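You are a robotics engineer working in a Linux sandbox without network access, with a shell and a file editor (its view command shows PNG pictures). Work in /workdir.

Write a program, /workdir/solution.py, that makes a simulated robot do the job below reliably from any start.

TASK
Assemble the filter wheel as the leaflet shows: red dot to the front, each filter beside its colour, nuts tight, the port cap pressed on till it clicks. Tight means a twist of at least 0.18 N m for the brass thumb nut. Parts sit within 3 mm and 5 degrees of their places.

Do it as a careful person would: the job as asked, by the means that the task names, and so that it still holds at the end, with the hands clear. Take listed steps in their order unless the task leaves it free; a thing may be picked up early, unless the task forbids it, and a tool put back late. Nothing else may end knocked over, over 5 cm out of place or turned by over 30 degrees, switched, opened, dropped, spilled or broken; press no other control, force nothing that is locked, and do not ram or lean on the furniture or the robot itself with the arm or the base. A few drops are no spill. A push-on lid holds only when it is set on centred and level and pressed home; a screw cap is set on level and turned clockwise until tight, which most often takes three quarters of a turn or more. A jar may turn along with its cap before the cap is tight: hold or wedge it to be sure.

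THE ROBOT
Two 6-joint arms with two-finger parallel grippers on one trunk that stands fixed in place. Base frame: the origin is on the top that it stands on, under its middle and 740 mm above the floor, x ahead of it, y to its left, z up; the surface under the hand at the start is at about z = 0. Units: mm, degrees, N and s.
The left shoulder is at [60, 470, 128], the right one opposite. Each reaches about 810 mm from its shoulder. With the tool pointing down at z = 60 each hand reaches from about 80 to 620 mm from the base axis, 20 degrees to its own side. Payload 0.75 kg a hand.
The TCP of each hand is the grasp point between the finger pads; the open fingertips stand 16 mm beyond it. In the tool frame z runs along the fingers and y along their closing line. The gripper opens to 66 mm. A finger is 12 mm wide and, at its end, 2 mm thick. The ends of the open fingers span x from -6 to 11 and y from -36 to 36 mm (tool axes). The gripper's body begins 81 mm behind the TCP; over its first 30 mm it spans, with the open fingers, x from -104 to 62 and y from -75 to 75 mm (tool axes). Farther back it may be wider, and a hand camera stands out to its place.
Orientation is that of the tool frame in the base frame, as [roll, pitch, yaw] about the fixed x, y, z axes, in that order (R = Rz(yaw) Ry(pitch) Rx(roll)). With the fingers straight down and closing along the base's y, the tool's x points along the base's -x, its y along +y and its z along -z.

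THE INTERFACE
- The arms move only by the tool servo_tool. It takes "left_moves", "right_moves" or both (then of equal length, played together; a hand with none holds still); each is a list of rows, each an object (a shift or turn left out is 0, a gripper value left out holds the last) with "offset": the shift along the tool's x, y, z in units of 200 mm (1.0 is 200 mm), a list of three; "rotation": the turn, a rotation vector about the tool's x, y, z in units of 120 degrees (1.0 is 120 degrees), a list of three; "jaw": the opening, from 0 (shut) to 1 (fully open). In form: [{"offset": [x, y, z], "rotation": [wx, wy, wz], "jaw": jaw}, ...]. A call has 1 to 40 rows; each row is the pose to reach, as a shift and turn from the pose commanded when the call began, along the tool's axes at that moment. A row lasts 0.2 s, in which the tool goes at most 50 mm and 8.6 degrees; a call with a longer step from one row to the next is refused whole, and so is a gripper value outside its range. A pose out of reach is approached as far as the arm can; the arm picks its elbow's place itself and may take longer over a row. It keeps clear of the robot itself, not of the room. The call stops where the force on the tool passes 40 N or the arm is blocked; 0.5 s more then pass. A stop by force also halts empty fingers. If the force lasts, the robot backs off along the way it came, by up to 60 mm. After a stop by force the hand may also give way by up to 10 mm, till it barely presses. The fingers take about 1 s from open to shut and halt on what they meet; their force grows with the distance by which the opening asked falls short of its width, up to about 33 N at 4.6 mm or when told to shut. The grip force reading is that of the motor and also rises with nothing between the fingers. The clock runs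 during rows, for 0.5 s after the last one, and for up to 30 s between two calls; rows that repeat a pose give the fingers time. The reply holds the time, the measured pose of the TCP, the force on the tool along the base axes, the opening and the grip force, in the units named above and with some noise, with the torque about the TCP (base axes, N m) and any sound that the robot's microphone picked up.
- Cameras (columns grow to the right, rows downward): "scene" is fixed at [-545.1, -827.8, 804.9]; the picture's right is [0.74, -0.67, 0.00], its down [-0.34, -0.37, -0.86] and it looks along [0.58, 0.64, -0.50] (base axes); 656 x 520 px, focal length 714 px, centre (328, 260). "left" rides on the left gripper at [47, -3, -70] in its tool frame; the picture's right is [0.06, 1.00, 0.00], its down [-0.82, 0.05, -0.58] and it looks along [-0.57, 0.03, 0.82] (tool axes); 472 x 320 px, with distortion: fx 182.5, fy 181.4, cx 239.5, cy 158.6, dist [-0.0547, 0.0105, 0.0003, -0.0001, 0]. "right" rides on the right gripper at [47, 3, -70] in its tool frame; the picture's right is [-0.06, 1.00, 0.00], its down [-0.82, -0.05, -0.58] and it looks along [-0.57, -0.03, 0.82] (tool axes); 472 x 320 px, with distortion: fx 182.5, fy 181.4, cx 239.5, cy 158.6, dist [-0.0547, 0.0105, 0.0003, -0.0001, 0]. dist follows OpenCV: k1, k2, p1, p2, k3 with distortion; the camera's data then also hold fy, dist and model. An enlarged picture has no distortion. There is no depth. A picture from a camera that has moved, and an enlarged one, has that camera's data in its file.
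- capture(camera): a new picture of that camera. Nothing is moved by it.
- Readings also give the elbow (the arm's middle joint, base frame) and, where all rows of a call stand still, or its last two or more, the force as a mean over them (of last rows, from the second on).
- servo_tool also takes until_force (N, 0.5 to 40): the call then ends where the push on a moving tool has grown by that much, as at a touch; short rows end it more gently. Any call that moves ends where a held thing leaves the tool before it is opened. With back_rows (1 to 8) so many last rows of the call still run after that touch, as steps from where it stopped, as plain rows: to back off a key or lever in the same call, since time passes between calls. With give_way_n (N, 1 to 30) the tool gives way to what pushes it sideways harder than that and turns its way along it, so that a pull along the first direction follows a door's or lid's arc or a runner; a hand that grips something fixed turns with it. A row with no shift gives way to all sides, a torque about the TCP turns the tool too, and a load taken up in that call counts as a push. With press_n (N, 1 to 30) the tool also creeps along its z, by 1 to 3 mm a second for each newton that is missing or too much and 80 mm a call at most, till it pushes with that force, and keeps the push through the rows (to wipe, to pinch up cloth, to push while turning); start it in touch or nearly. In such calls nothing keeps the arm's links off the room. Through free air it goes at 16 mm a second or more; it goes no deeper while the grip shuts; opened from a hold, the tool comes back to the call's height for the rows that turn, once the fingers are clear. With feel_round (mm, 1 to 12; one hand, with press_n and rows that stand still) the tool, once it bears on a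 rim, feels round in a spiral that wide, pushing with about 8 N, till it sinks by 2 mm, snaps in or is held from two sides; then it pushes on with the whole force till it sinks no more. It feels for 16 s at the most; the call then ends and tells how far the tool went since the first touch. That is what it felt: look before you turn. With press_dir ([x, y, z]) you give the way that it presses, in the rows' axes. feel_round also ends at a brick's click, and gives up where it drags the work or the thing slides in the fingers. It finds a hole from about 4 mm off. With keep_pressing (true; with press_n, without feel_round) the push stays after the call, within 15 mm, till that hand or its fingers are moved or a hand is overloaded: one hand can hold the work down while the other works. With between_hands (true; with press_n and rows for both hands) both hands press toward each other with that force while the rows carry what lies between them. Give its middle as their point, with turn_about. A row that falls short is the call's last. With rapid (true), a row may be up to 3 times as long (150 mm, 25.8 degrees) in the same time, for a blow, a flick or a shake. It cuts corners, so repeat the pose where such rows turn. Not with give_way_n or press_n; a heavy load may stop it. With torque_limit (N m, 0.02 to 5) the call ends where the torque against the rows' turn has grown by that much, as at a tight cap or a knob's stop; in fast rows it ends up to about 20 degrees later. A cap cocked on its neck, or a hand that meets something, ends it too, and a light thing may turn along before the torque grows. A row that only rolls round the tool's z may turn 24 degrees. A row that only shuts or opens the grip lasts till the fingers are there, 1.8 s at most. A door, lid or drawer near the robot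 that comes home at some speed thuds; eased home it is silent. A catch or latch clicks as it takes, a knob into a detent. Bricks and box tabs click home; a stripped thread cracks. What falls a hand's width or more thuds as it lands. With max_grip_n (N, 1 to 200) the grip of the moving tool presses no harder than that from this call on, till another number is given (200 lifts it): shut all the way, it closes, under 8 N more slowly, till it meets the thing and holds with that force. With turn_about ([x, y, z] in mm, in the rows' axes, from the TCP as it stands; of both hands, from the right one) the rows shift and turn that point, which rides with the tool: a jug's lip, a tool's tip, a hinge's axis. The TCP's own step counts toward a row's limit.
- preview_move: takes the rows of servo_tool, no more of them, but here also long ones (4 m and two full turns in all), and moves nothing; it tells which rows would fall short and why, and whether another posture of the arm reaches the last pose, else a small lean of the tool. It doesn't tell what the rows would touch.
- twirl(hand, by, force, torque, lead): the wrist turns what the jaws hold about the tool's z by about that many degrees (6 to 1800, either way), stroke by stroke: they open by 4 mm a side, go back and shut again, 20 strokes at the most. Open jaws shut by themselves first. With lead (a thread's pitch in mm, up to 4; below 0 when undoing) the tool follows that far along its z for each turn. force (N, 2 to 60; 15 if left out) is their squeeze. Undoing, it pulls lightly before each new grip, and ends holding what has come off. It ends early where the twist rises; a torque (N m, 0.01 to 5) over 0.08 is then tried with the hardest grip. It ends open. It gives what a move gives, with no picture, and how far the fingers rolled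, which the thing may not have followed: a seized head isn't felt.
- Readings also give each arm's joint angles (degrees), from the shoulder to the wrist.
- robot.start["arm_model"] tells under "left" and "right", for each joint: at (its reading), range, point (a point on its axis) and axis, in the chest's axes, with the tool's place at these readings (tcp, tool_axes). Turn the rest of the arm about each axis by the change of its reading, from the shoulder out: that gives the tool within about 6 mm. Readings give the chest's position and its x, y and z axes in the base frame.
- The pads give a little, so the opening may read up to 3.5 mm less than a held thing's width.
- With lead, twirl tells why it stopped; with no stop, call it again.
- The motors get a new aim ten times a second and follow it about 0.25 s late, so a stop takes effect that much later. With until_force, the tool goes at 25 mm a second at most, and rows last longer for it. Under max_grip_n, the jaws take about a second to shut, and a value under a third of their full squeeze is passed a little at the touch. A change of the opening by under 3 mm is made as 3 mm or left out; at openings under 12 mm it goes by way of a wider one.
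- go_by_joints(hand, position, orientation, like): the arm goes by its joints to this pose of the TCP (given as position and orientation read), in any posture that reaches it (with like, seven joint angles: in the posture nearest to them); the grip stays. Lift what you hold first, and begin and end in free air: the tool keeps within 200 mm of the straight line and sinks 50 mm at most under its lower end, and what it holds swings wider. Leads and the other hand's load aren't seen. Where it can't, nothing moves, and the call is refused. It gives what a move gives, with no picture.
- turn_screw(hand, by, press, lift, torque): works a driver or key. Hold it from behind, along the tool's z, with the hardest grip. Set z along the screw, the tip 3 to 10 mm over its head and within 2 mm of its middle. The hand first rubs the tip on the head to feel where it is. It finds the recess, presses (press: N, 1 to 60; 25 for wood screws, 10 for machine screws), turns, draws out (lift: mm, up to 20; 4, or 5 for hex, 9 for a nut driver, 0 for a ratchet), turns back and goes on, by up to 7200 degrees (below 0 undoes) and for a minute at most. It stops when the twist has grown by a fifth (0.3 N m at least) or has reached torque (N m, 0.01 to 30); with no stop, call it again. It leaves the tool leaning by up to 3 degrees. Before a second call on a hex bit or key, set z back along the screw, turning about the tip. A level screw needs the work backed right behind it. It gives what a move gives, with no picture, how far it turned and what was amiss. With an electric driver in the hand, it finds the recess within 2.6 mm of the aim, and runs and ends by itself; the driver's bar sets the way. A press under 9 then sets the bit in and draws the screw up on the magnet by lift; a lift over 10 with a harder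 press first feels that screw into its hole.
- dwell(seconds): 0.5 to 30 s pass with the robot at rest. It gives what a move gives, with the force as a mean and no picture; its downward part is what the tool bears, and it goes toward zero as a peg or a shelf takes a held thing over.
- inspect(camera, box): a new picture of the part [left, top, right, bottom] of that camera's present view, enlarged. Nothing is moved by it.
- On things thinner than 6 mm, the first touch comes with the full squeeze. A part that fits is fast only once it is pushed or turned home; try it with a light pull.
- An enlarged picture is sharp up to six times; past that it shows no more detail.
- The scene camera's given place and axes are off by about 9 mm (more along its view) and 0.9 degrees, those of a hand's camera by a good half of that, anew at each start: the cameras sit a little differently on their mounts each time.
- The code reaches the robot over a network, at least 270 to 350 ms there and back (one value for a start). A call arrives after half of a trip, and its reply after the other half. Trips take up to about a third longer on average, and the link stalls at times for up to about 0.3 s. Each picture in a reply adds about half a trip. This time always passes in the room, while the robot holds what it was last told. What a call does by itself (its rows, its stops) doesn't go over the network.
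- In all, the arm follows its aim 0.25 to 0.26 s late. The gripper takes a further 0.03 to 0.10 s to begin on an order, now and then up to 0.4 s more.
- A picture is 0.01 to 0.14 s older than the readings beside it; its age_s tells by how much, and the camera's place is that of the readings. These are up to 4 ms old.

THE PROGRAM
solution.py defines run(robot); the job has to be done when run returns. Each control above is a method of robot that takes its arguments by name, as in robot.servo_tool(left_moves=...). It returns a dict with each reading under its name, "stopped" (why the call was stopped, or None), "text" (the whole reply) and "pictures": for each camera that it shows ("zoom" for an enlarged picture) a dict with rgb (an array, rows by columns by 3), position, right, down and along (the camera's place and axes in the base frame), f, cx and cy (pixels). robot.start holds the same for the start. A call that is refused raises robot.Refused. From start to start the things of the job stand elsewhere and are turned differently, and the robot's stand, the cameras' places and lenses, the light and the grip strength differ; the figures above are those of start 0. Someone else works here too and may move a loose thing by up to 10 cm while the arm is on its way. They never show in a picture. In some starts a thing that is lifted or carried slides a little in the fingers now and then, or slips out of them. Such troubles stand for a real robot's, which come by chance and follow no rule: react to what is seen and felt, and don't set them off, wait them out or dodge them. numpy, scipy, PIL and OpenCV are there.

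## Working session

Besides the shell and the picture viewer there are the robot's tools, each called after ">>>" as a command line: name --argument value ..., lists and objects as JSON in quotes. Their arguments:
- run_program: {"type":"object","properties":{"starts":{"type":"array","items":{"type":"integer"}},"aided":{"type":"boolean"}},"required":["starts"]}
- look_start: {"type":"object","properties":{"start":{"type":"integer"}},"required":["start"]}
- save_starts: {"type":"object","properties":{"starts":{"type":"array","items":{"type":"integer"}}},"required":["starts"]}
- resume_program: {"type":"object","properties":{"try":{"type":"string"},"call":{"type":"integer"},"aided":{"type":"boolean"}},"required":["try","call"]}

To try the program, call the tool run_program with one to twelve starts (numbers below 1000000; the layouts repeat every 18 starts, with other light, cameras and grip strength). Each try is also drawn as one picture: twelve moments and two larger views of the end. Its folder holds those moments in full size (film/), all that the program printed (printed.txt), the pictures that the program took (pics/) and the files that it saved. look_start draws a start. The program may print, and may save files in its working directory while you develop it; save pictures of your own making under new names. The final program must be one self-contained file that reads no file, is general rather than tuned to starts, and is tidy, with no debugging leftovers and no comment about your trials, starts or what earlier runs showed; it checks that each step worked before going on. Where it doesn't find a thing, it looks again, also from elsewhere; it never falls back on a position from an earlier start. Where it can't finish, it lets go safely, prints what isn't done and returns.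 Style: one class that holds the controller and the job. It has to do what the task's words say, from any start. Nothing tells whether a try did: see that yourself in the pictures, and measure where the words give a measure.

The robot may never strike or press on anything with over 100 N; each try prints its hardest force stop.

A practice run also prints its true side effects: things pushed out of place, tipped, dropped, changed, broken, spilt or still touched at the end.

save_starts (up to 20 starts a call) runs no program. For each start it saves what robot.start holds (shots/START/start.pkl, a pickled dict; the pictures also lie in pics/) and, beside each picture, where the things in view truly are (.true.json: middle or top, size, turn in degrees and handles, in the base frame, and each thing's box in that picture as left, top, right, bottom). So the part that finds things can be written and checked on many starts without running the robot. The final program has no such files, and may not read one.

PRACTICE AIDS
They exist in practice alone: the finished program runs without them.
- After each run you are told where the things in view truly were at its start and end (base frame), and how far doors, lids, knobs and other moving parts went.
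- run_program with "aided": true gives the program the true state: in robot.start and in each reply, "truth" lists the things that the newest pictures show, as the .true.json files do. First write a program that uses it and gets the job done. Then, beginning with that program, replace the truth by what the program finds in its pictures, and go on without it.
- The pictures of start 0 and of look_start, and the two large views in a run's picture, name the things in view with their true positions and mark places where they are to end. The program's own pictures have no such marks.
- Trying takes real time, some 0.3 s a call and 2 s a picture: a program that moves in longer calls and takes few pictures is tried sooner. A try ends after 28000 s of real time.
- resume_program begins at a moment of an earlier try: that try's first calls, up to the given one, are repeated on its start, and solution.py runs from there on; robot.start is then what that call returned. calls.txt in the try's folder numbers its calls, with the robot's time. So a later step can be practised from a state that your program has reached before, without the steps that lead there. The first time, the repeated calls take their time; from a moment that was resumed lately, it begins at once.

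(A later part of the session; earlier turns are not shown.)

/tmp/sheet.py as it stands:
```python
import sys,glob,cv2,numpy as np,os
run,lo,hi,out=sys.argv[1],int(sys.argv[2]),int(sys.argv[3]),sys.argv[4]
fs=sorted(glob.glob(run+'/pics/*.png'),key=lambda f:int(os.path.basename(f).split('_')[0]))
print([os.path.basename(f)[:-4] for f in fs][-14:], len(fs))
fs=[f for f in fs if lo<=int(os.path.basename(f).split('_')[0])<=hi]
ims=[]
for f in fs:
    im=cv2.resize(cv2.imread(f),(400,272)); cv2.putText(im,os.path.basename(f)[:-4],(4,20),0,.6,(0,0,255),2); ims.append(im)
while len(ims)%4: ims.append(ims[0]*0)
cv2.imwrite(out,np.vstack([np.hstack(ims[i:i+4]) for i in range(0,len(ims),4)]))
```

View /tmp/s268.png

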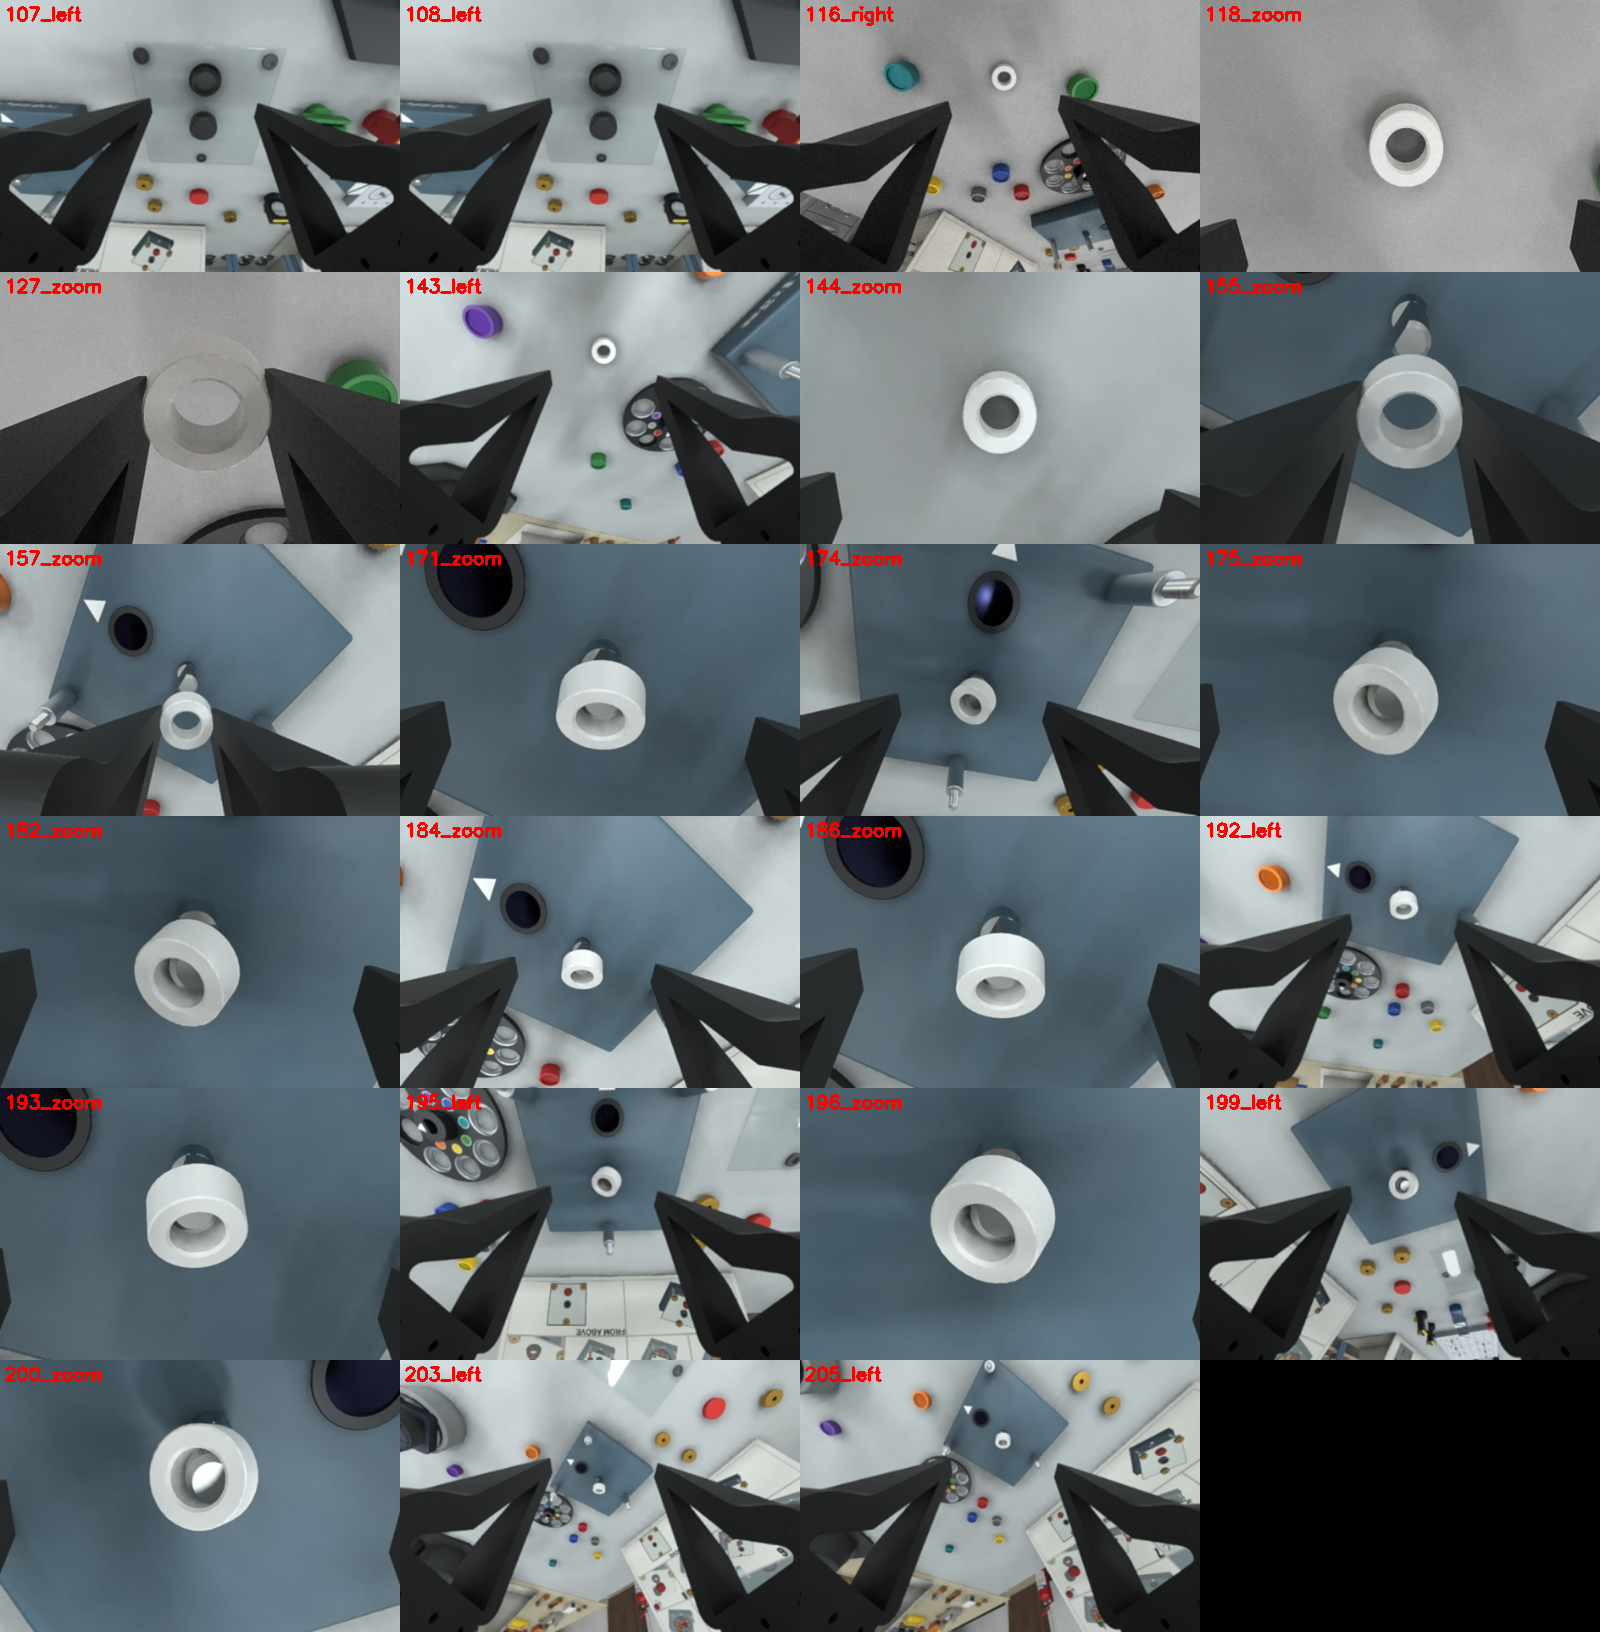

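```bash
cd /workdir && python /tmp/sheet.py runs/031_start256 115 187 /tmp/s256.png; cut -c1-150 runs/031_start256/calls.txt | sed -n 122,150p; cat runs/031_start268/pics/155_zoom.json; echo; cat runs/031_start256/pics/159_zoom.json; ls runs/031_start268; cat dev/rec.py
```

```text
['391_left', '393_left', '397_left', '399_left', '403_right', '405_right', '407_right', '409_right', '413_right', '415_right', '420_left', '426_left', '432_left', '439_left'] 152
122 238.2 s servo_tool
123 239.8 s servo_tool
124 241.5 s servo_tool
125 243.0 s servo_tool
126 244.6 s servo_tool
127 246.5 s servo_tool
128 250.9 s servo_tool
129 252.2 s servo_tool
130 252.5 s inspect
131 253.1 s inspect
132 254.8 s servo_tool
133 256.7 s servo_tool
134 258.6 s servo_tool
135 260.0 s servo_tool
136 261.1 s servo_tool
137 262.4 s servo_tool
138 264.3 s servo_tool
139 265.5 s servo_tool
140 265.9 s inspect
141 267.9 s servo_tool
142 268.3 s inspect
143 268.9 s inspect
144 271.3 s preview_move
145 272.9 s servo_tool
146 274.2 s servo_tool
147 278.3 s servo_tool
148 279.6 s servo_tool
149 280.0 s capture
150 280.8 s inspect
{"position": [282.6, 111.7, 183.8], "right": [0.8486, 0.529, 0.015], "down": [0.4308, -0.7071, 0.5607], "along": [0.3073, -0.4694, -0.8278], "f": 529.9, "cx": 243.3, "cy": 249.7, "age_s": 0.04}
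{"position": [277.7, 109.5, 183.2], "right": [0.8217, 0.5672, -0.056], "down": [0.4789, -0.6338, 0.6074], "along": [0.3089, -0.526, -0.7924], "f": 588.5, "cx": 242.4, "cy": 186.2, "age_s": 0.052}calls.txt
film
film.png
pics
printed.txt
solution.py
import pickle,time
class Rec:
    """wraps the robot, appends every call to log.pkl"""
    def __init__(s,robot):
        s._r=robot; s.start=robot.start; s.Refused=robot.Refused; s.f=open('log.pkl','wb'); s.n=0; s.put(('start',{},robot.start))
    def put(s,x): pickle.dump(x,s.f); s.f.flush()
    def __getattr__(s,n):
        f=getattr(s._r,n)
        def g(**k):
            r=f(**k); s.n+=1; s.put((n,k,r)); return r
        return g
def load(run):
    f=open(run+'/log.pkl','rb')
    while True:
        try: yield pickle.load(f)
        except EOFError: return
```

View /tmp/s256.png

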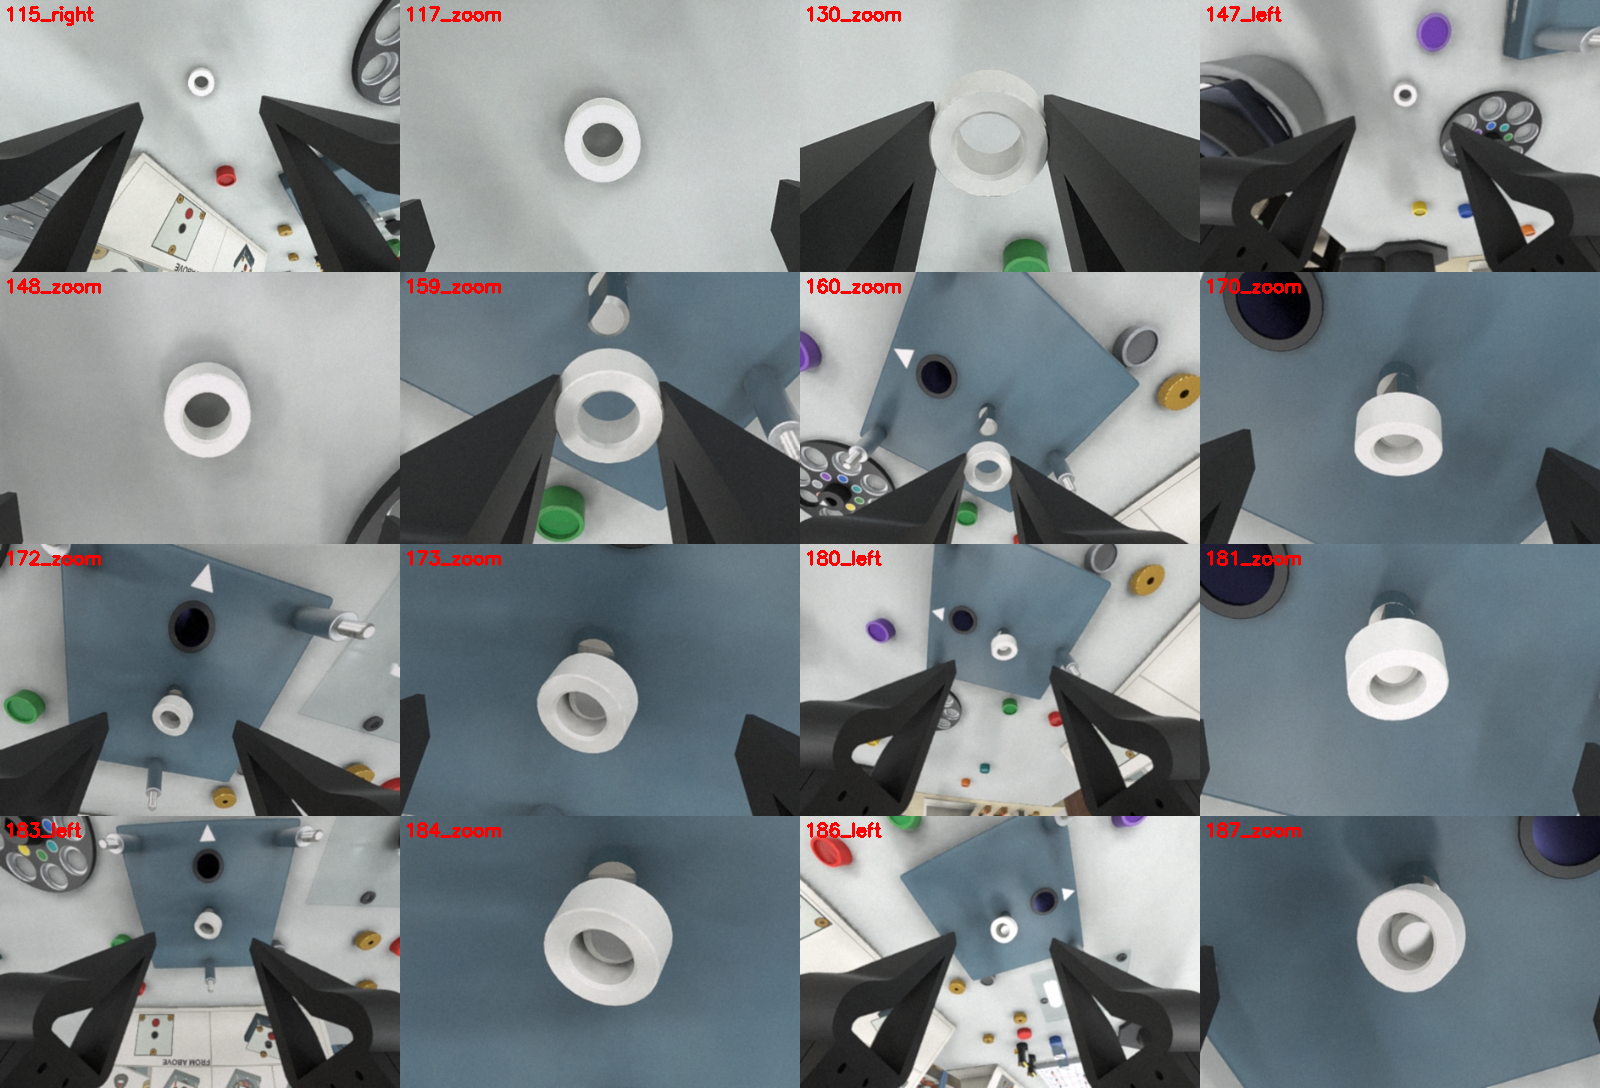

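```bash
cd /workdir && for d in runs/02[1-9]_start*; do [ -f $d/dbg.txt ] || continue; echo "== $d"; awk '/==== fitting the bush/{f=1} /==== fitting the wheel/{f=0} f' $d/dbg.txt | grep -E "picked|held|line|lower|PRINT" | tail -4 | cut -c1-170; done
```

```text
== runs/021_start114
[177 t295] lower False 2 [ -1.56   0.39 -29.98   0.38  -0.43  -0.08] [1.  0.1 9.1] 
[183 t302] held [1.0] [ 0.72 -0.08 -0.33] lean 0.13 8.20 [ 2.94  0.15 18.39]
[187 t310] line 2 [-1.57  0.27 -7.56 -0.43 -0.95  0.07]
[195 t322] lower True 8 [ 0.03 -0.1  -0.28 -0.18 -0.68  0.06] [-1.4 -2.5  2.7] 
== runs/021_start117
[118 t192] picked right [130.5 -56.4  19.8  15.  180. ] 20.30 grip 32.90
[121 t196] held [0.98] [ 0.19 -0.04 -0.46] lean 0.25 0.11 [ 3.53 -0.06 18.69]
[124 t201] line 1 [-1.09  0.07 -9.22  0.12 -0.77 -0.05]
[131 t211] lower True 7 [-0.47  0.1   0.1  -0.14  0.73 -0.16] [-0.6  0.2  5. ] 
== runs/022_start112
[128 t234] picked left [137.3 -17.1  19.2 -75.  180. ] 20.80 grip 20.90
[131 t238] held [1.0, 1.0] [ 0.62  0.22 -0.16] lean 0.26 0.28 [ 3.06  0.21 18.24]
[134 t242] line 1 [-0.98 -0.43 -9.8   0.11 -1.24  0.08]
[142 t254] lower True 8 [ 0.57 -0.32 -0.16 -0.19 -0.26 -0.27] [1.7 0.2 3.1] 
== runs/022_start156
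[100 t182] picked right [ 444.7 -185.    19.1   60.   180. ] 20.60 grip 21.00
[103 t186] held [0.98, 0.98] [ 0.61 -0.23 -0.67] lean -0.04 -0.06 [ 2.18 -0.23 17.58]
[107 t194] line 2 [-1.17 -0.08 -8.81 -0.01 -1.07 -0.03]
[109 t197] lower True 2 [ -0.84  -0.12 -29.63   0.    -0.47  -0.15] [0.2 0.2 9.5] 
== runs/022_start164
[145 t254] picked left [245.  -45.6  18.6 -75.  180. ] 20.50 grip 32.80
[148 t257] held [1.0, 1.0] [ 0.29 -0.21  0.19] lean 0.26 0.29 [ 2.73 -0.22 18.94]
[151 t262] line 1 [ -0.92  -0.3  -11.01   0.23  -1.07  -0.02]
[159 t273] lower True 8 [ 0.45  0.39  0.15  0.12  0.03 -0.23] [ 0.2 -1.9  5.6] 
== runs/022_start167
[128 t241] picked left [126.7 -67.3  19.8  -0.  180. ] 20.60 grip 33.30
[131 t246] held [1.0, 1.0] [ 0.68 -0.2  -0.07] lean -0.24 -0.26 [ 2.58 -0.24 15.75]
[134 t251] line 1 [ -0.56   0.22 -10.26  -0.08  -1.04  -0.32]
[136 t254] lower True 2 [ -0.36  -0.09 -30.35   0.06  -0.24  -0.24] [ 1.2  0.3 13.1] 
== runs/022_start170
[131 t235] picked left [ 145.7   20.2   18.4 -120.   180. ] 20.50 grip 26.80
[134 t239] held [1.0, 1.0] [ 0.49 -0.13  0.75] lean -0.15 -0.09 [ 1.96 -0.13 17.96]
[139 t250] line 3 [-0.9  -0.13 -7.72 -0.14 -0.78 -0.3 ]
[146 t261] lower True 7 [-0.03  0.93 -0.19 -0.28  0.52 -0.41] [ 1.7 -1.3  4. ] 
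== runs/022_start172
[159 t264] picked left [140.8 -43.6  16.7 -15.  180. ] 20.70 grip 31.60
[162 t267] held [1.0, 1.0] [-0.06  0.33 -0.1 ] lean 0.03 -0.07 [ 2.3   0.33 17.25]
[166 t275] line 2 [ -0.98  -0.5  -10.31   0.04  -0.93   0.08]
[174 t287] lower True 8 [ 0.06  0.23 -0.04 -0.11  0.46  0.13] [-0.1 -0.6 11.9] 
== runs/023_start180
[100 t179] picked left [ 89.4  68.1  17.4  -0.  180. ] 20.70 grip 26.20
[103 t184] held [1.0, 1.0] [-0.43  0.48 -0.04] lean -0.18 -0.21 [ 1.35  0.48 18.21]
[107 t192] line 2 [-0.77  0.02 -6.03  0.13 -0.91 -0.14]
[115 t204] lower True 8 [ 0.07  0.12 -0.15  0.03 -0.4  -0.29] [ 2.  -2.5  8.9] 
== runs/023_start181
[109 t196] picked left [472.   39.2  20.3  -0.  173. ] 20.70 grip 33.20
[112 t202] held [0.9, 0.9] [0.07 0.05 0.31] lean 7.12 7.12 [ 4.14  0.09 20.92]
[115 t206] line 1 [ -1.94   0.33 -10.84  -0.49  -0.82   0.14]
[123 t218] lower True 8 [0.07 0.5  0.45 0.19 0.43 0.  ] [-0.4  1.  10.9] 
== runs/023_start183
[129 t242] picked left [235.3 -47.6  18.1 -45.  180. ] 20.40 grip 33.20
[132 t246] held [0.89, 0.89] [-0.12 -0.28  0.06] lean -0.15 -0.17 [ 2.35 -0.29 17.85]
[136 t254] line 2 [ -0.76  -0.02 -10.51   0.05  -1.17  -0.07]
[144 t267] lower True 8 [ 0.69  0.23  0.29  0.09 -0.48 -0.08] [ 1.2 -1.4  4.1] 
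== runs/023_start187
[104 t187] picked right [ 490.2 -392.6   21.1  -60.   180. ] 20.50 grip 33.10
[107 t194] held [1.0, 0.98] [-0.17 -0.57 -0.66] lean 0.19 0.13 [ 2.46 -0.55 16.96]
[110 t198] line 1 [-1.34 -0.26 -9.37  0.09 -0.83 -0.02]
[118 t210] lower True 8 [-0.54 -0.91 -0.33  0.06  0.14 -0.2 ] [ 0.8  2.7 10. ] 
== runs/023_start191
[127 t232] picked left [ 160.7  -13.9   18.9 -105.   180. ] 20.60 grip 32.60
[130 t236] held [1.0, 1.0] [ 0.07  0.21 -0.55] lean -0.21 -0.22 [ 3.16  0.21 17.5 ]
[134 t244] line 2 [-0.9   0.01 -6.44 -0.08 -1.05 -0.1 ]
[136 t248] lower True 2 [ -0.08  -0.33 -30.63  -0.01  -0.35  -0.21] [ 0.1  0.8 14.2] 
== runs/023_start193
[100 t183] picked right [ 455.5 -284.9   18.1   75.   180. ] 20.40 grip 33.50
[103 t187] held [0.96, 0.96] [-0.83  0.25  0.06] lean 0.17 0.17 [ 3.05  0.28 19.31]
[106 t192] line 1 [-0.94 -0.25 -6.84 -0.09 -1.21  0.08]
[114 t204] lower True 8 [-0.28  0.97  0.03 -0.09 -0.2  -0.09] [0.3 1.9 9.5] 
== runs/023_start194
[128 t226] picked left [204.  -21.6  17.9 -90.  180. ] 20.80 grip 32.70
[131 t231] held [1.0, 1.0] [ 0.16  0.24 -0.13] lean -0.00 -0.01 [ 3.34  0.24 17.88]
[134 t235] line 1 [-0.85 -0.52 -9.21  0.08 -0.97  0.02]
[142 t247] lower True 8 [ 0.4   0.82 -0.13  0.15 -0.1   0.11] [-1.   2.7  5.7] 
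== runs/023_start195
[131 t236] picked left [ 101.    98.1   18.9 -135.   180. ] 20.60 grip 33.00
[134 t242] held [1.0, 1.0] [-0.03 -0.4  -0.23] lean -0.14 -0.14 [ 2.54 -0.39 18.29]
[138 t250] line 2 [-1.02 -0.57 -7.34  0.17 -1.08  0.07]
[140 t253] lower True 2 [ -0.93  -0.13 -29.98   0.    -0.47   0.21] [ 1.  -0.4 13.1] 
== runs/023_start196
[153 t272] lower False 2 [ -6.19   0.06 -30.85   0.21  -0.59  -0.03] [-0.2  2.1  9.6] 
[159 t279] held [1.0, 1.0] [-0.08 -0.01  0.26] lean 9.32 9.60 [ 2.76 -0.07 17.09]
[163 t286] line 2 [-2.46 -0.29 -9.07 -0.05 -1.21 -0.42]
[165 t290] lower True 2 [ -6.18   0.06 -28.6   -0.18  -0.71  -0.44] [-0.2  1.3 11.6] 
== runs/023_start197
[99 t175] picked left [ 420.4   82.4   18.5 -135.   180. ] 20.80 grip 27.30
[102 t181] held [1.0, 1.0] [ 0.02 -0.12  0.03] lean -0.15 -0.14 [ 2.51 -0.13 16.85]
[107 t192] line 3 [-0.15  0.02 -6.46 -0.04 -0.94 -0.04]
[109 t195] lower True 2 [ -1.11   0.11 -29.2   -0.02  -0.74  -0.02] [ 0.9 -0.2 10.5] 
== runs/025_start112
== runs/026_start112
== runs/028_start202
[133 t254] picked left [ 135.   -16.3   19.  -120.   180. ] 20.90 grip 26.40
[136 t260] held [1.0, 1.0] [ 0.14 -0.15 -0.42] lean 0.16 0.18 [ 3.47 -0.18 17.87]
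[140 t268] line 2 [-0.39 -0.   -6.73 -0.01 -0.8  -0.07]
[149 t282] lower True 9 [-0.04 -0.21 -0.35  0.1  -0.31 -0.2 ] [-0.7  1.8 14.9] 
== runs/029_start216
[99 t189] picked left [ 89.4  68.3  17.5  -0.  180. ] 20.60 grip 33.00
[102 t195] held [1.0, 1.0] [-0.35  0.58  0.32] lean 0.25 0.25 [ 2.23  0.57 19.92]
[111 t220] line 7 [ -1.2   -0.07 -10.22   0.34  -1.05  -0.08]
[113 t223] lower True 2 [ -1.55   0.75 -29.09   0.29  -0.16  -0.05] [-0.6 -0.7  9.4] 
== runs/029_start217
[103 t198] picked left [471.5  38.8  20.3 -15.  173. ] 20.50 grip 33.10
[106 t203] held [1.0, 1.0] [-0.16 -0.18  0.5 ] lean 6.60 6.57 [ 1.96 -0.2  16.91]
[110 t211] line 2 [ -2.02  -0.15 -10.82   0.8   -0.77  -0.31]
[118 t223] lower True 8 [-0.41  0.27  0.23 -0.01  0.3  -0.32] [-2.  -0.3  7.2] 
== runs/029_start219
[129 t247] picked left [223.3 -47.8  18.  -60.  180. ] 20.80 grip 32.90
[132 t252] held [1.0, 1.0] [ 0.67 -0.23 -0.5 ] lean -0.14 -0.13 [ 2.23 -0.21 18.31]
[136 t260] line 2 [-0.38  0.09 -6.22  0.02 -0.99  0.01]
[138 t263] lower True 2 [ -0.03   0.44 -30.06   0.03  -0.4   -0.02] [ 0.9 -0.1 12.2] 
== runs/029_start220
[127 t240] picked left [ 135.1  -16.8   18.9 -120.   180. ] 20.60 grip 33.40
[130 t246] held [1.0, 1.0] [-0.26 -0.13 -0.05] lean 0.02 -0.01 [ 3.08 -0.12 19.24]
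[133 t250] line 1 [ -1.36  -0.13 -10.33  -0.02  -1.08   0.14]
[136 t255] lower True 3 [ -0.42   0.13 -24.27   0.02   0.12   0.1 ] [-0.7  1.7 15.2] 
== runs/029_start223
[104 t205] picked right [ 489.6 -392.6   21.4  -60.   180. ] 20.50 grip 33.40
[107 t213] held [1.0, 1.0] [-0.24 -0.26 -0.41] lean 0.04 0.01 [ 2.32 -0.25 18.35]
[111 t221] line 2 [-0.89 -0.12 -4.9   0.04 -0.58 -0.04]
[113 t225] lower True 2 [ -1.81  -0.78 -30.17   0.16  -0.57   0.03] [ 0.9  1.7 11. ] 
== runs/029_start227
[167 t315] picked left [ 174.4   55.9   19.2 -135.   180. ] 20.70 grip 33.10
[170 t320] held [1.0, 1.0] [-0.1   0.17 -0.09] lean -0.06 -0.11 [ 1.52  0.2  17.41]
[174 t328] line 2 [-0.4  -0.45 -7.7   0.24 -0.94  0.27]
[181 t338] lower True 7 [ 0.66 -0.24 -0.09  0.27 -0.34  0.14] [ 1.5 -2.6  7.3] 
== runs/029_start230
[103 t197] picked left [ 159.    65.5   17.9 -120.   180. ] 20.70 grip 33.30
[106 t202] held [1.0, 1.0] [0.33 0.66 0.17] lean -0.29 -0.28 [ 1.93  0.69 18.5 ]
[115 t227] line 7 [-0.9  -0.85 -8.14  0.52 -1.11 -0.39]
[123 t239] lower True 8 [ 0.25  0.68 -0.08  0.28 -0.42 -0.53] [ 1.2 -2.2 10.1] 
== runs/029_start232
[123 t231] picked left [123.9 -75.2  17.7 -90.  180. ] 20.50 grip 32.40
[126 t236] held [1.0, 1.0] [ 0.33 -0.26 -0.13] lean -0.16 -0.09 [ 2.78 -0.27 17.85]
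[130 t244] line 2 [-0.66 -0.14 -8.22  0.16 -0.96  0.04]
[132 t247] lower True 2 [ -0.72   0.21 -29.98   0.14  -0.16   0.03] [ 0.2  0.2 12.4] 
== runs/029_start233
[104 t198] picked left [ 421.4   82.4   18.8 -120.   180. ] 20.50 grip 32.80
[107 t203] held [1.0, 1.0] [-0.77 -0.24  0.58] lean -0.35 -0.35 [ 2.02 -0.22 17.84]
[111 t211] line 2 [-0.07 -0.11 -6.31 -0.07 -0.83  0.25]
[114 t216] lower True 3 [ -0.59   0.01 -30.08  -0.35  -0.51   0.34] [-1.7  1.5 12.8] 
== runs/029_start238
[123 t235] picked left [136.5 -17.2  18.8 -75.  180. ] 20.60 grip 25.90
[126 t240] held [1.0, 1.0] [ 0.19  0.16 -0.12] lean -0.29 -0.29 [ 1.91  0.15 17.79]
[130 t247] line 2 [-1.01  0.07 -9.84 -0.07 -1.43  0.19]
[138 t259] lower True 8 [ 0.79 -0.03  0.28 -0.05 -0.53  0.16] [-0.4  0.5  4.5] 
== runs/029_start239
[132 t254] picked left [ 135.9  -56.7   20.  -105.   180. ] 20.50 grip 23.80
[135 t259] held [1.0, 1.0] [ 0.15 -0.14 -0.44] lean 0.11 0.07 [ 3.92 -0.15 18.4 ]
[143 t281] line 6 [ -1.27   0.46 -11.42   0.26  -1.09  -0.08]
[146 t286] lower True 3 [ -0.27  -0.01 -25.27   0.22   0.11   0.02] [-1.2  2.2 12.3] 
== runs/029_start242
[124 t246] picked left [148.2  33.2  17.7 -75.  180. ] 20.90 grip 33.20
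[127 t251] held [1.0, 1.0] [-0.28 -0.09  0.12] lean -0.06 -0.06 [ 3.27 -0.07 17.9 ]
[134 t268] line 5 [-0.52  0.18 -5.06  0.05 -0.73 -0.28]
[136 t271] lower True 2 [ -0.34   0.22 -30.53  -0.14  -0.33  -0.28] [ 0.7  0.  14. ] 
```

```bash
cd /workdir && for d in runs/02[1-9]_start*; do [ -f $d/dbg.txt ] || continue; awk '/==== fitting the wheel/{f=1} /==== turning/{f=0} f' $d/dbg.txt | grep -E "lower|check" | sed "s|^|${d#runs/} |" | cut -c1-150; done; for d in runs/029_start220 runs/029_start239 runs/023_start196; do awk '/==== fitting the bush/{f=1} /==== fitting the wheel/{f=0} f' $d/dbg.txt | tail -12 | cut -c1-170; echo; done; cat build.sh
```

```text
021_start114 [235 t390] lower True 6 [-0.33  0.14  0.33  0.09 -0.44 -0.04] [1.5 2.1 3.2] 
021_start114 [240 t395] check [0.94] [ 0.19  0.15  0.3   0.07 -0.03 -0.05]
021_start117 [168 t270] lower True 5 [-0.01 -0.08 -0.01 -0.16  0.27 -0.12] [1.5 1.9 1.6] 
021_start117 [173 t276] check [0.93] [ 0.26 -0.01  0.13 -0.08  0.16 -0.02]
022_start112 [176 t313] lower True 6 [0.51 0.89 0.2  0.24 0.29 0.62] [0.2 0.2 0. ] 
022_start112 [181 t319] check [0.95] [-0.14  0.55 -0.37 -0.23  0.07 -0.8 ]
022_start156 [171 t295] lower True 5 [ 0.21  0.08 -0.25 -0.07  0.32 -0.21] [0.8 1.6 2.3] 
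022_start156 [176 t301] check [0.93] [-0.28  0.11  0.24  0.06  0.07  0.15]
022_start164 [199 t336] lower True 7 [ 0.53  0.01  0.01 -0.37 -0.21  0.25] [ 0.7 -2.5  6.7] 
022_start164 [204 t341] check [0.96] [ 0.29 -0.16 -0.11  0.14 -0.01 -0.37]
022_start167 [192 t349] lower True 6 [-0.16 -0.51  0.22 -0.39 -0.37  0.25] [-2.3  3.2  1.7] 
022_start167 [197 t354] check [0.95] [-0.28  0.05  0.07  0.05 -0.01  0.35]
022_start170 [182 t325] lower False 2 [ -0.39  -0.63 -20.84   0.77   0.11   0.03] [ 0.1 -1.2 11.3] 
022_start170 [196 t343] lower True 5 [-0.28 -0.11  0.22 -0.41  0.19 -0.25] [-1.1 -0.6  1.8] 
022_start170 [201 t349] check [0.92] [ 0.02 -0.08 -0.02 -0.07 -0.09  0.35]
022_start172 [229 t370] lower True 6 [-0.67  0.32  0.37  0.12  0.02 -0.23] [-0.8  1.7  5.1] 
022_start172 [234 t375] check [0.95] [ 0.2  -0.81 -0.18 -0.01 -0.11  0.13]
023_start180 [175 t307] lower True 6 [ 0.37  0.07 -0.24 -0.31 -0.78 -0.25] [ 1.2 -1.8  6.8] 
023_start180 [180 t312] check [0.89, 0.89] [-0.23 -0.28  0.21  0.   -0.    0.12]
023_start181 [156 t269] lower True 6 [-0.01 -0.43  0.63 -0.27  0.13 -0.38] [-1.4  3.2  4.6] 
023_start181 [161 t275] check [0.93, 0.93] [ 0.03 -0.26  0.32  0.01 -0.05  0.66]
023_start183 [233 t425] lower True 6 [-0.1  -0.21  0.53 -0.34 -0.29  0.01] [ 0.3 -0.3  2.5] 
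023_start183 [238 t431] check [0.95, 0.95] [-0.05 -0.09 -0.09 -0.02 -0.03 -0.1 ]
023_start187 [153 t261] lower True 6 [-0.4   0.14  0.43  0.18 -0.   -0.06] [-1.6 -4.6  3.5] 
023_start187 [158 t267] check [0.95, 0.94] [-0.13  0.41 -0.06 -0.08 -0.01  0.13]
023_start191 [169 t299] lower True 2 [ -3.13   0.63 -20.39   0.06  -0.34   0.54] [-2.   0.9 10.3] 
023_start191 [174 t305] check [0.92, 0.92] [ 0.21 -0.15  0.03 -0.02 -0.06 -0.77]
023_start193 [149 t257] lower True 5 [-0.61  0.72  0.01  0.17  0.58 -0.36] [0.6 0.  4.3] 
023_start193 [154 t262] check [0.97, 0.97] [0.14 0.06 0.04 0.04 0.02 0.35]
023_start194 [183 t316] lower True 4 [ -2.51   0.59 -10.74  -0.19  -0.47   0.49] [-1.8  3.4 13.4] 
023_start194 [188 t322] check [0.93, 0.93] [ 0.19  0.26  0.5  -0.03 -0.04 -0.27]
023_start195 [179 t318] lower True 7 [ 0.11  0.24  0.23  0.06 -0.39  0.32] [ 0.3 -0.5  8.2] 
023_start195 [184 t324] check [0.97, 0.97] [ 0.44  0.29 -0.37 -0.03  0.11 -0.48]
023_start196 [204 t353] lower False 2 [ -3.98   0.65 -20.68  -0.24  -0.32   0.41] [ 0.2 -0.7 13.7] 
023_start196 [220 t378] lower True 5 [-0.36  0.41 -0.22  0.33  0.21  0.36] [-0.3  3.1  4.5] 
023_start196 [225 t384] check [0.94, 0.95] [ 0.13 -0.13 -0.41  0.07  0.01 -0.66]
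023_start197 [182 t317] lower True 6 [ 0.02 -0.1   0.16  0.13  0.08  0.51] [ 1.1 -1.6  3.4] 
023_start197 [187 t322] check [0.95, 0.95] [ 0.02  0.34  0.41  0.01  0.   -0.49]
028_start202 [241 t439] lower True 6 [-0.03 -0.55 -0.24 -0.14  0.26  0.06] [0.  0.4 2.8] 
028_start202 [246 t445] check [0.98, 0.98] [ 0.03  0.59  0.18  0.03 -0.04  0.18]
029_start216 [175 t332] lower True 4 [ -1.59   0.44 -14.34   0.25  -0.2    0.67] [-1.5  1.5 15.2] 
029_start216 [180 t338] check [0.93, 0.92] [ 0.19  0.68  0.04 -0.06 -0.05 -1.31]
029_start217 [151 t276] lower True 6 [-0.57 -0.19  0.44 -0.29  0.21 -0.34] [-0.3 -0.2  2. ] 
029_start217 [156 t282] check [0.97, 0.97] [ 0.08  0.02  0.12  0.   -0.04  0.55]
029_start219 [194 t362] lower False 2 [ -0.18  -0.93 -20.94   0.16  -0.34   0.12] [-0.2  0.7 14.9] 
029_start219 [213 t394] lower True 7 [ 0.35  0.64 -0.09  0.6  -0.61  0.03] [ 0.1 -1.3  9.6] 
029_start219 [218 t399] check [0.96, 0.96] [ 0.39 -0.13 -0.2  -0.01 -0.02 -0.09]
029_start220 [169 t306] lower True 6 [ 0.63 -0.27  0.59  0.17  0.18  0.41] [0.6 0.  1.6] 
029_start220 [174 t311] check [0.96, 0.96] [-0.2   0.33 -0.17  0.04  0.09 -0.45]
029_start223 [146 t280] lower True 2 [ -0.11   0.69 -20.35  -0.55  -0.16   0.12] [ 0.9  0.9 14.6] 
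029_start223 [151 t286] check [0.93, 0.92] [ 0.36 -0.09 -0.3  -0.07 -0.   -0.53]
029_start227 [214 t392] lower False 2 [ -4.09   0.63 -21.03  -0.28  -0.05   0.05] [-1.8  2.9 14.1] 
029_start227 [235 t432] lower True 6 [-0.62  0.32 -0.14  0.07  0.1  -0.46] [-0.6  3.1  9.4] 
029_start227 [240 t438] check [0.87, 0.87] [ 0.16 -0.02  0.39 -0.05 -0.    0.21]
029_start230 [159 t294] lower True 7 [ 0.23  0.67  0.44  0.32 -0.46 -0.14] [ 0.9 -1.1  6.7] 
029_start230 [164 t300] check [0.97, 0.97] [-0.25 -0.44  0.03 -0.    0.01 -0.14]
029_start232 [168 t308] lower False 2 [ -3.42   1.26 -21.39  -0.24  -0.54  -0.12] [-1.4  1.  13.1] 
029_start232 [185 t335] lower True 6 [-0.    0.12 -0.18  0.11 -0.29  0.04] [ 0.3 -1.1  6.8] 
029_start232 [190 t340] check [0.95, 0.95] [ 0.24 -0.67 -0.13  0.03 -0.06  0.05]
029_start233 [150 t272] lower True 6 [-0.59 -0.11  0.35 -0.33 -0.15  0.04] [ 0.3 -0.8  5.5] 
029_start233 [155 t277] check [0.95, 0.95] [-0.07 -0.3   0.26  0.03 -0.02  0.02]
029_start238 [183 t329] lower True 6 [ 0.09  0.27 -0.02 -0.15  0.43  0.2 ] [ 0.2 -0.6  2.7] 
029_start238 [188 t334] check [0.97, 0.97] [ 0.08  0.28  0.    0.04  0.07 -0.16]
029_start239 [211 t400] lower True 6 [-0.48 -0.05  0.26 -1.   -0.3   0.53] [-0.1 -0.4  8.7] 
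029_start239 [216 t405] check [0.92, 0.92] [ 0.16  0.01  0.01 -0.06 -0.04 -0.76]
029_start242 [177 t350] lower False 2 [ -1.09  -0.89 -20.91   0.87  -0.09   0.15] [ 1.4 -0.9 11.7] 
029_start242 [193 t374] lower True 6 [-0.75  0.18  0.52 -0.15  0.12 -0.09] [ 1.9 -3.1  3.2] 
029_start242 [198 t380] check [0.99, 0.98] [ 0.23  0.23 -0.13 -0.05  0.01  0.06]
[104 t198] picked right [ 404.1 -156.9   18.6   -0.   180. ] 20.60 grip 32.90
[105 t198] held [0.84, 0.82] [-0.2   0.02  0.19] lean -0.31 -0.42 [ 1.17  0.02 17.69]
[105 t198] free [136.2 -14.3  17.7  80.5 179.6]
[116 t222] previews 4 left [ 135.1  -17.6   18.8 -105.   180. ]
[120 t229] examine bush left [135.77 -15.22] [0.99] [136.4 -14.7   0.1  -0.    0.1]
[124 t236] arrive 2 [-0.95  0.16 -0.85]
[127 t240] picked left [ 135.1  -16.8   18.9 -120.   180. ] 20.60 grip 33.40
[130 t246] held [1.0, 1.0] [-0.26 -0.13 -0.05] lean 0.02 -0.01 [ 3.08 -0.12 19.24]
[131 t246] carrier base [0.9] [-0.24 -0.27 -0.03 -0.02] 0.74
[133 t250] line 1 [ -1.36  -0.13 -10.33  -0.02  -1.08   0.14]
[136 t255] lower True 3 [ -0.42   0.13 -24.27   0.02   0.12   0.1 ] [-0.7  1.7 15.2] 
[141 t261] check [1.0, 1.0] [ 0.01 -0.01  0.15  0.02  0.    0.  ]

[104 t200] picked right [ 543.9 -152.8   18.  -105.   166. ] 20.70 grip 24.10
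[105 t200] held [0.85, 0.72] [-0.14 -0.15  0.5 ] lean -14.01 -14.07 [ 1.29 -0.15 17.07]
[105 t200] free [136.8 -49.9  17.   79.6 165.9]
[117 t228] previews 4 left [138.4 -56.7  18.8 -60.  180. ]
[121 t235] examine bush left [137.19 -54.53] [0.97] [136.6 -54.2   1.3  -0.    0. ]
[129 t249] arrive 2 [-1.14 -0.35 -0.39]
[132 t254] picked left [ 135.9  -56.7   20.  -105.   180. ] 20.50 grip 23.80
[135 t259] held [1.0, 1.0] [ 0.15 -0.14 -0.44] lean 0.11 0.07 [ 3.92 -0.15 18.4 ]
[136 t259] carrier base [0.87] [-0.34 -0.28  0.01 -0.07] -0.22
[143 t281] line 6 [ -1.27   0.46 -11.42   0.26  -1.09  -0.08]
[146 t286] lower True 3 [ -0.27  -0.01 -25.27   0.22   0.11   0.02] [-1.2  2.2 12.3] 
[151 t292] check [0.92, 0.92] [-0.19 -0.16  0.47 -0.   -0.    0.  ]

[135 t240] carrier base [0.89] [-0.13  0.1  -0.12 -0.01] -0.84
[139 t251] line 3 [-1.32  0.03 -7.91  0.29 -1.31 -0.07]
[141 t254] lower False 2 [ -2.66  -0.25 -31.11   0.28  -1.11   0.01] [ 0.3  0.7 10.1] 
[147 t261] held [0.38, 1.0] [ 1.18  0.08 -0.52] lean -0.10 9.32 [ 2.84 -0.06 16.83]
[148 t261] carrier base [0.88] [ 0.12 -0.11  0.2   0.02] -0.82
[151 t269] line 2 [-2.33 -0.4  -8.82  0.24 -1.29 -0.02]
[153 t272] lower False 2 [ -6.19   0.06 -30.85   0.21  -0.59  -0.03] [-0.2  2.1  9.6] 
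[159 t279] held [1.0, 1.0] [-0.08 -0.01  0.26] lean 9.32 9.60 [ 2.76 -0.07 17.09]
[160 t279] carrier base [0.86] [ 0.17  0.2  -0.14 -0.  ] -0.82
[163 t286] line 2 [-2.46 -0.29 -9.07 -0.05 -1.21 -0.42]
[165 t290] lower True 2 [ -6.18   0.06 -28.6   -0.18  -0.71  -0.44] [-0.2  1.3 11.6] 
[170 t295] check [0.97, 0.92] [0.09 0.04 0.17 0.01 0.01 0.  ]

cd /workdir; cat src/a_geo.py src/b_parts.py src/c_ctl.py src/d_job.py src/${1:-z_dev}.py > solution.py; python3 -m pyflakes solution.py 2>/dev/null; python3 -c "import ast;ast.parse(open('solution.py').read())"
```

```bash
cd /workdir && cat /tmp/a.py; ls runs/*/log.pkl | wc -l; ls runs/*/log.pkl | tr '\n' ' '; df -h /workdir | tail -1; nproc
```

```text
import sys,pickle,glob,numpy as np,cv2
sys.path[:0]=['/workdir','/workdir/dev']
import final_v2 as S
from rec import load
np.set_printoptions(precision=1,suppress=True,linewidth=220)
run='/workdir/runs/'+sys.argv[1]; st,lo,hi=map(int,sys.argv[2:5])
J=S.FilterWheelJob.__new__(S.FilterWheelJob); J.__dict__.update(pickle.load(open(run+f'/state_{st}.pkl','rb')))
for i,(n,k,r) in enumerate(load(run)):
    if lo<=i<=hi and n=='servo_tool':
        h='left' if 'left_moves' in k else 'right'
        J.reading=r; rows=k[h+'_moves']; T=J.tool(h)
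        print(i,h[0],len(rows),np.array(rows[-1].get('offset',[0]*3))*200,'tool',T[:3,3],'yaw %.0f'%S.yaw_of(T),'z',T[:2,2].round(2)*57,'F',r[h+'_ft_force'],'gap',r[h+'_finger_gap'],'reach %.0f'%np.linalg.norm(J.wrist_offset(h,T)),[l[:70] for l in r['text'].split('\n') if not l.startswith(('left','right','clock','chest'))])
    if i>hi: break
34
runs/011_start100/log.pkl runs/011_start101/log.pkl runs/012_start102/log.pkl runs/012_start103/log.pkl runs/012_start104/log.pkl runs/012_start106/log.pkl runs/012_start90/log.pkl runs/012_start92/log.pkl runs/012_start93/log.pkl runs/012_start96/log.pkl runs/012_start97/log.pkl runs/012_start99/log.pkl runs/014_start112/log.pkl runs/015_start114/log.pkl runs/016_start114/log.pkl runs/017_start112/log.pkl runs/019_start130/log.pkl runs/019_start135/log.pkl runs/025_start112/log.pkl runs/026_start112/log.pkl runs/028_start202/log.pkl runs/029_start216/log.pkl runs/029_start217/log.pkl runs/029_start219/log.pkl runs/029_start220/log.pkl runs/029_start223/log.pkl runs/029_start227/log.pkl runs/029_start230/log.pkl runs/029_start232/log.pkl runs/029_start233/log.pkl runs/029_start238/log.pkl runs/029_start239/log.pkl runs/029_start242/log.pkl runs/030_start230/log.pkl /dev/vda        252G  7.1G   75G   9% /
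2
```

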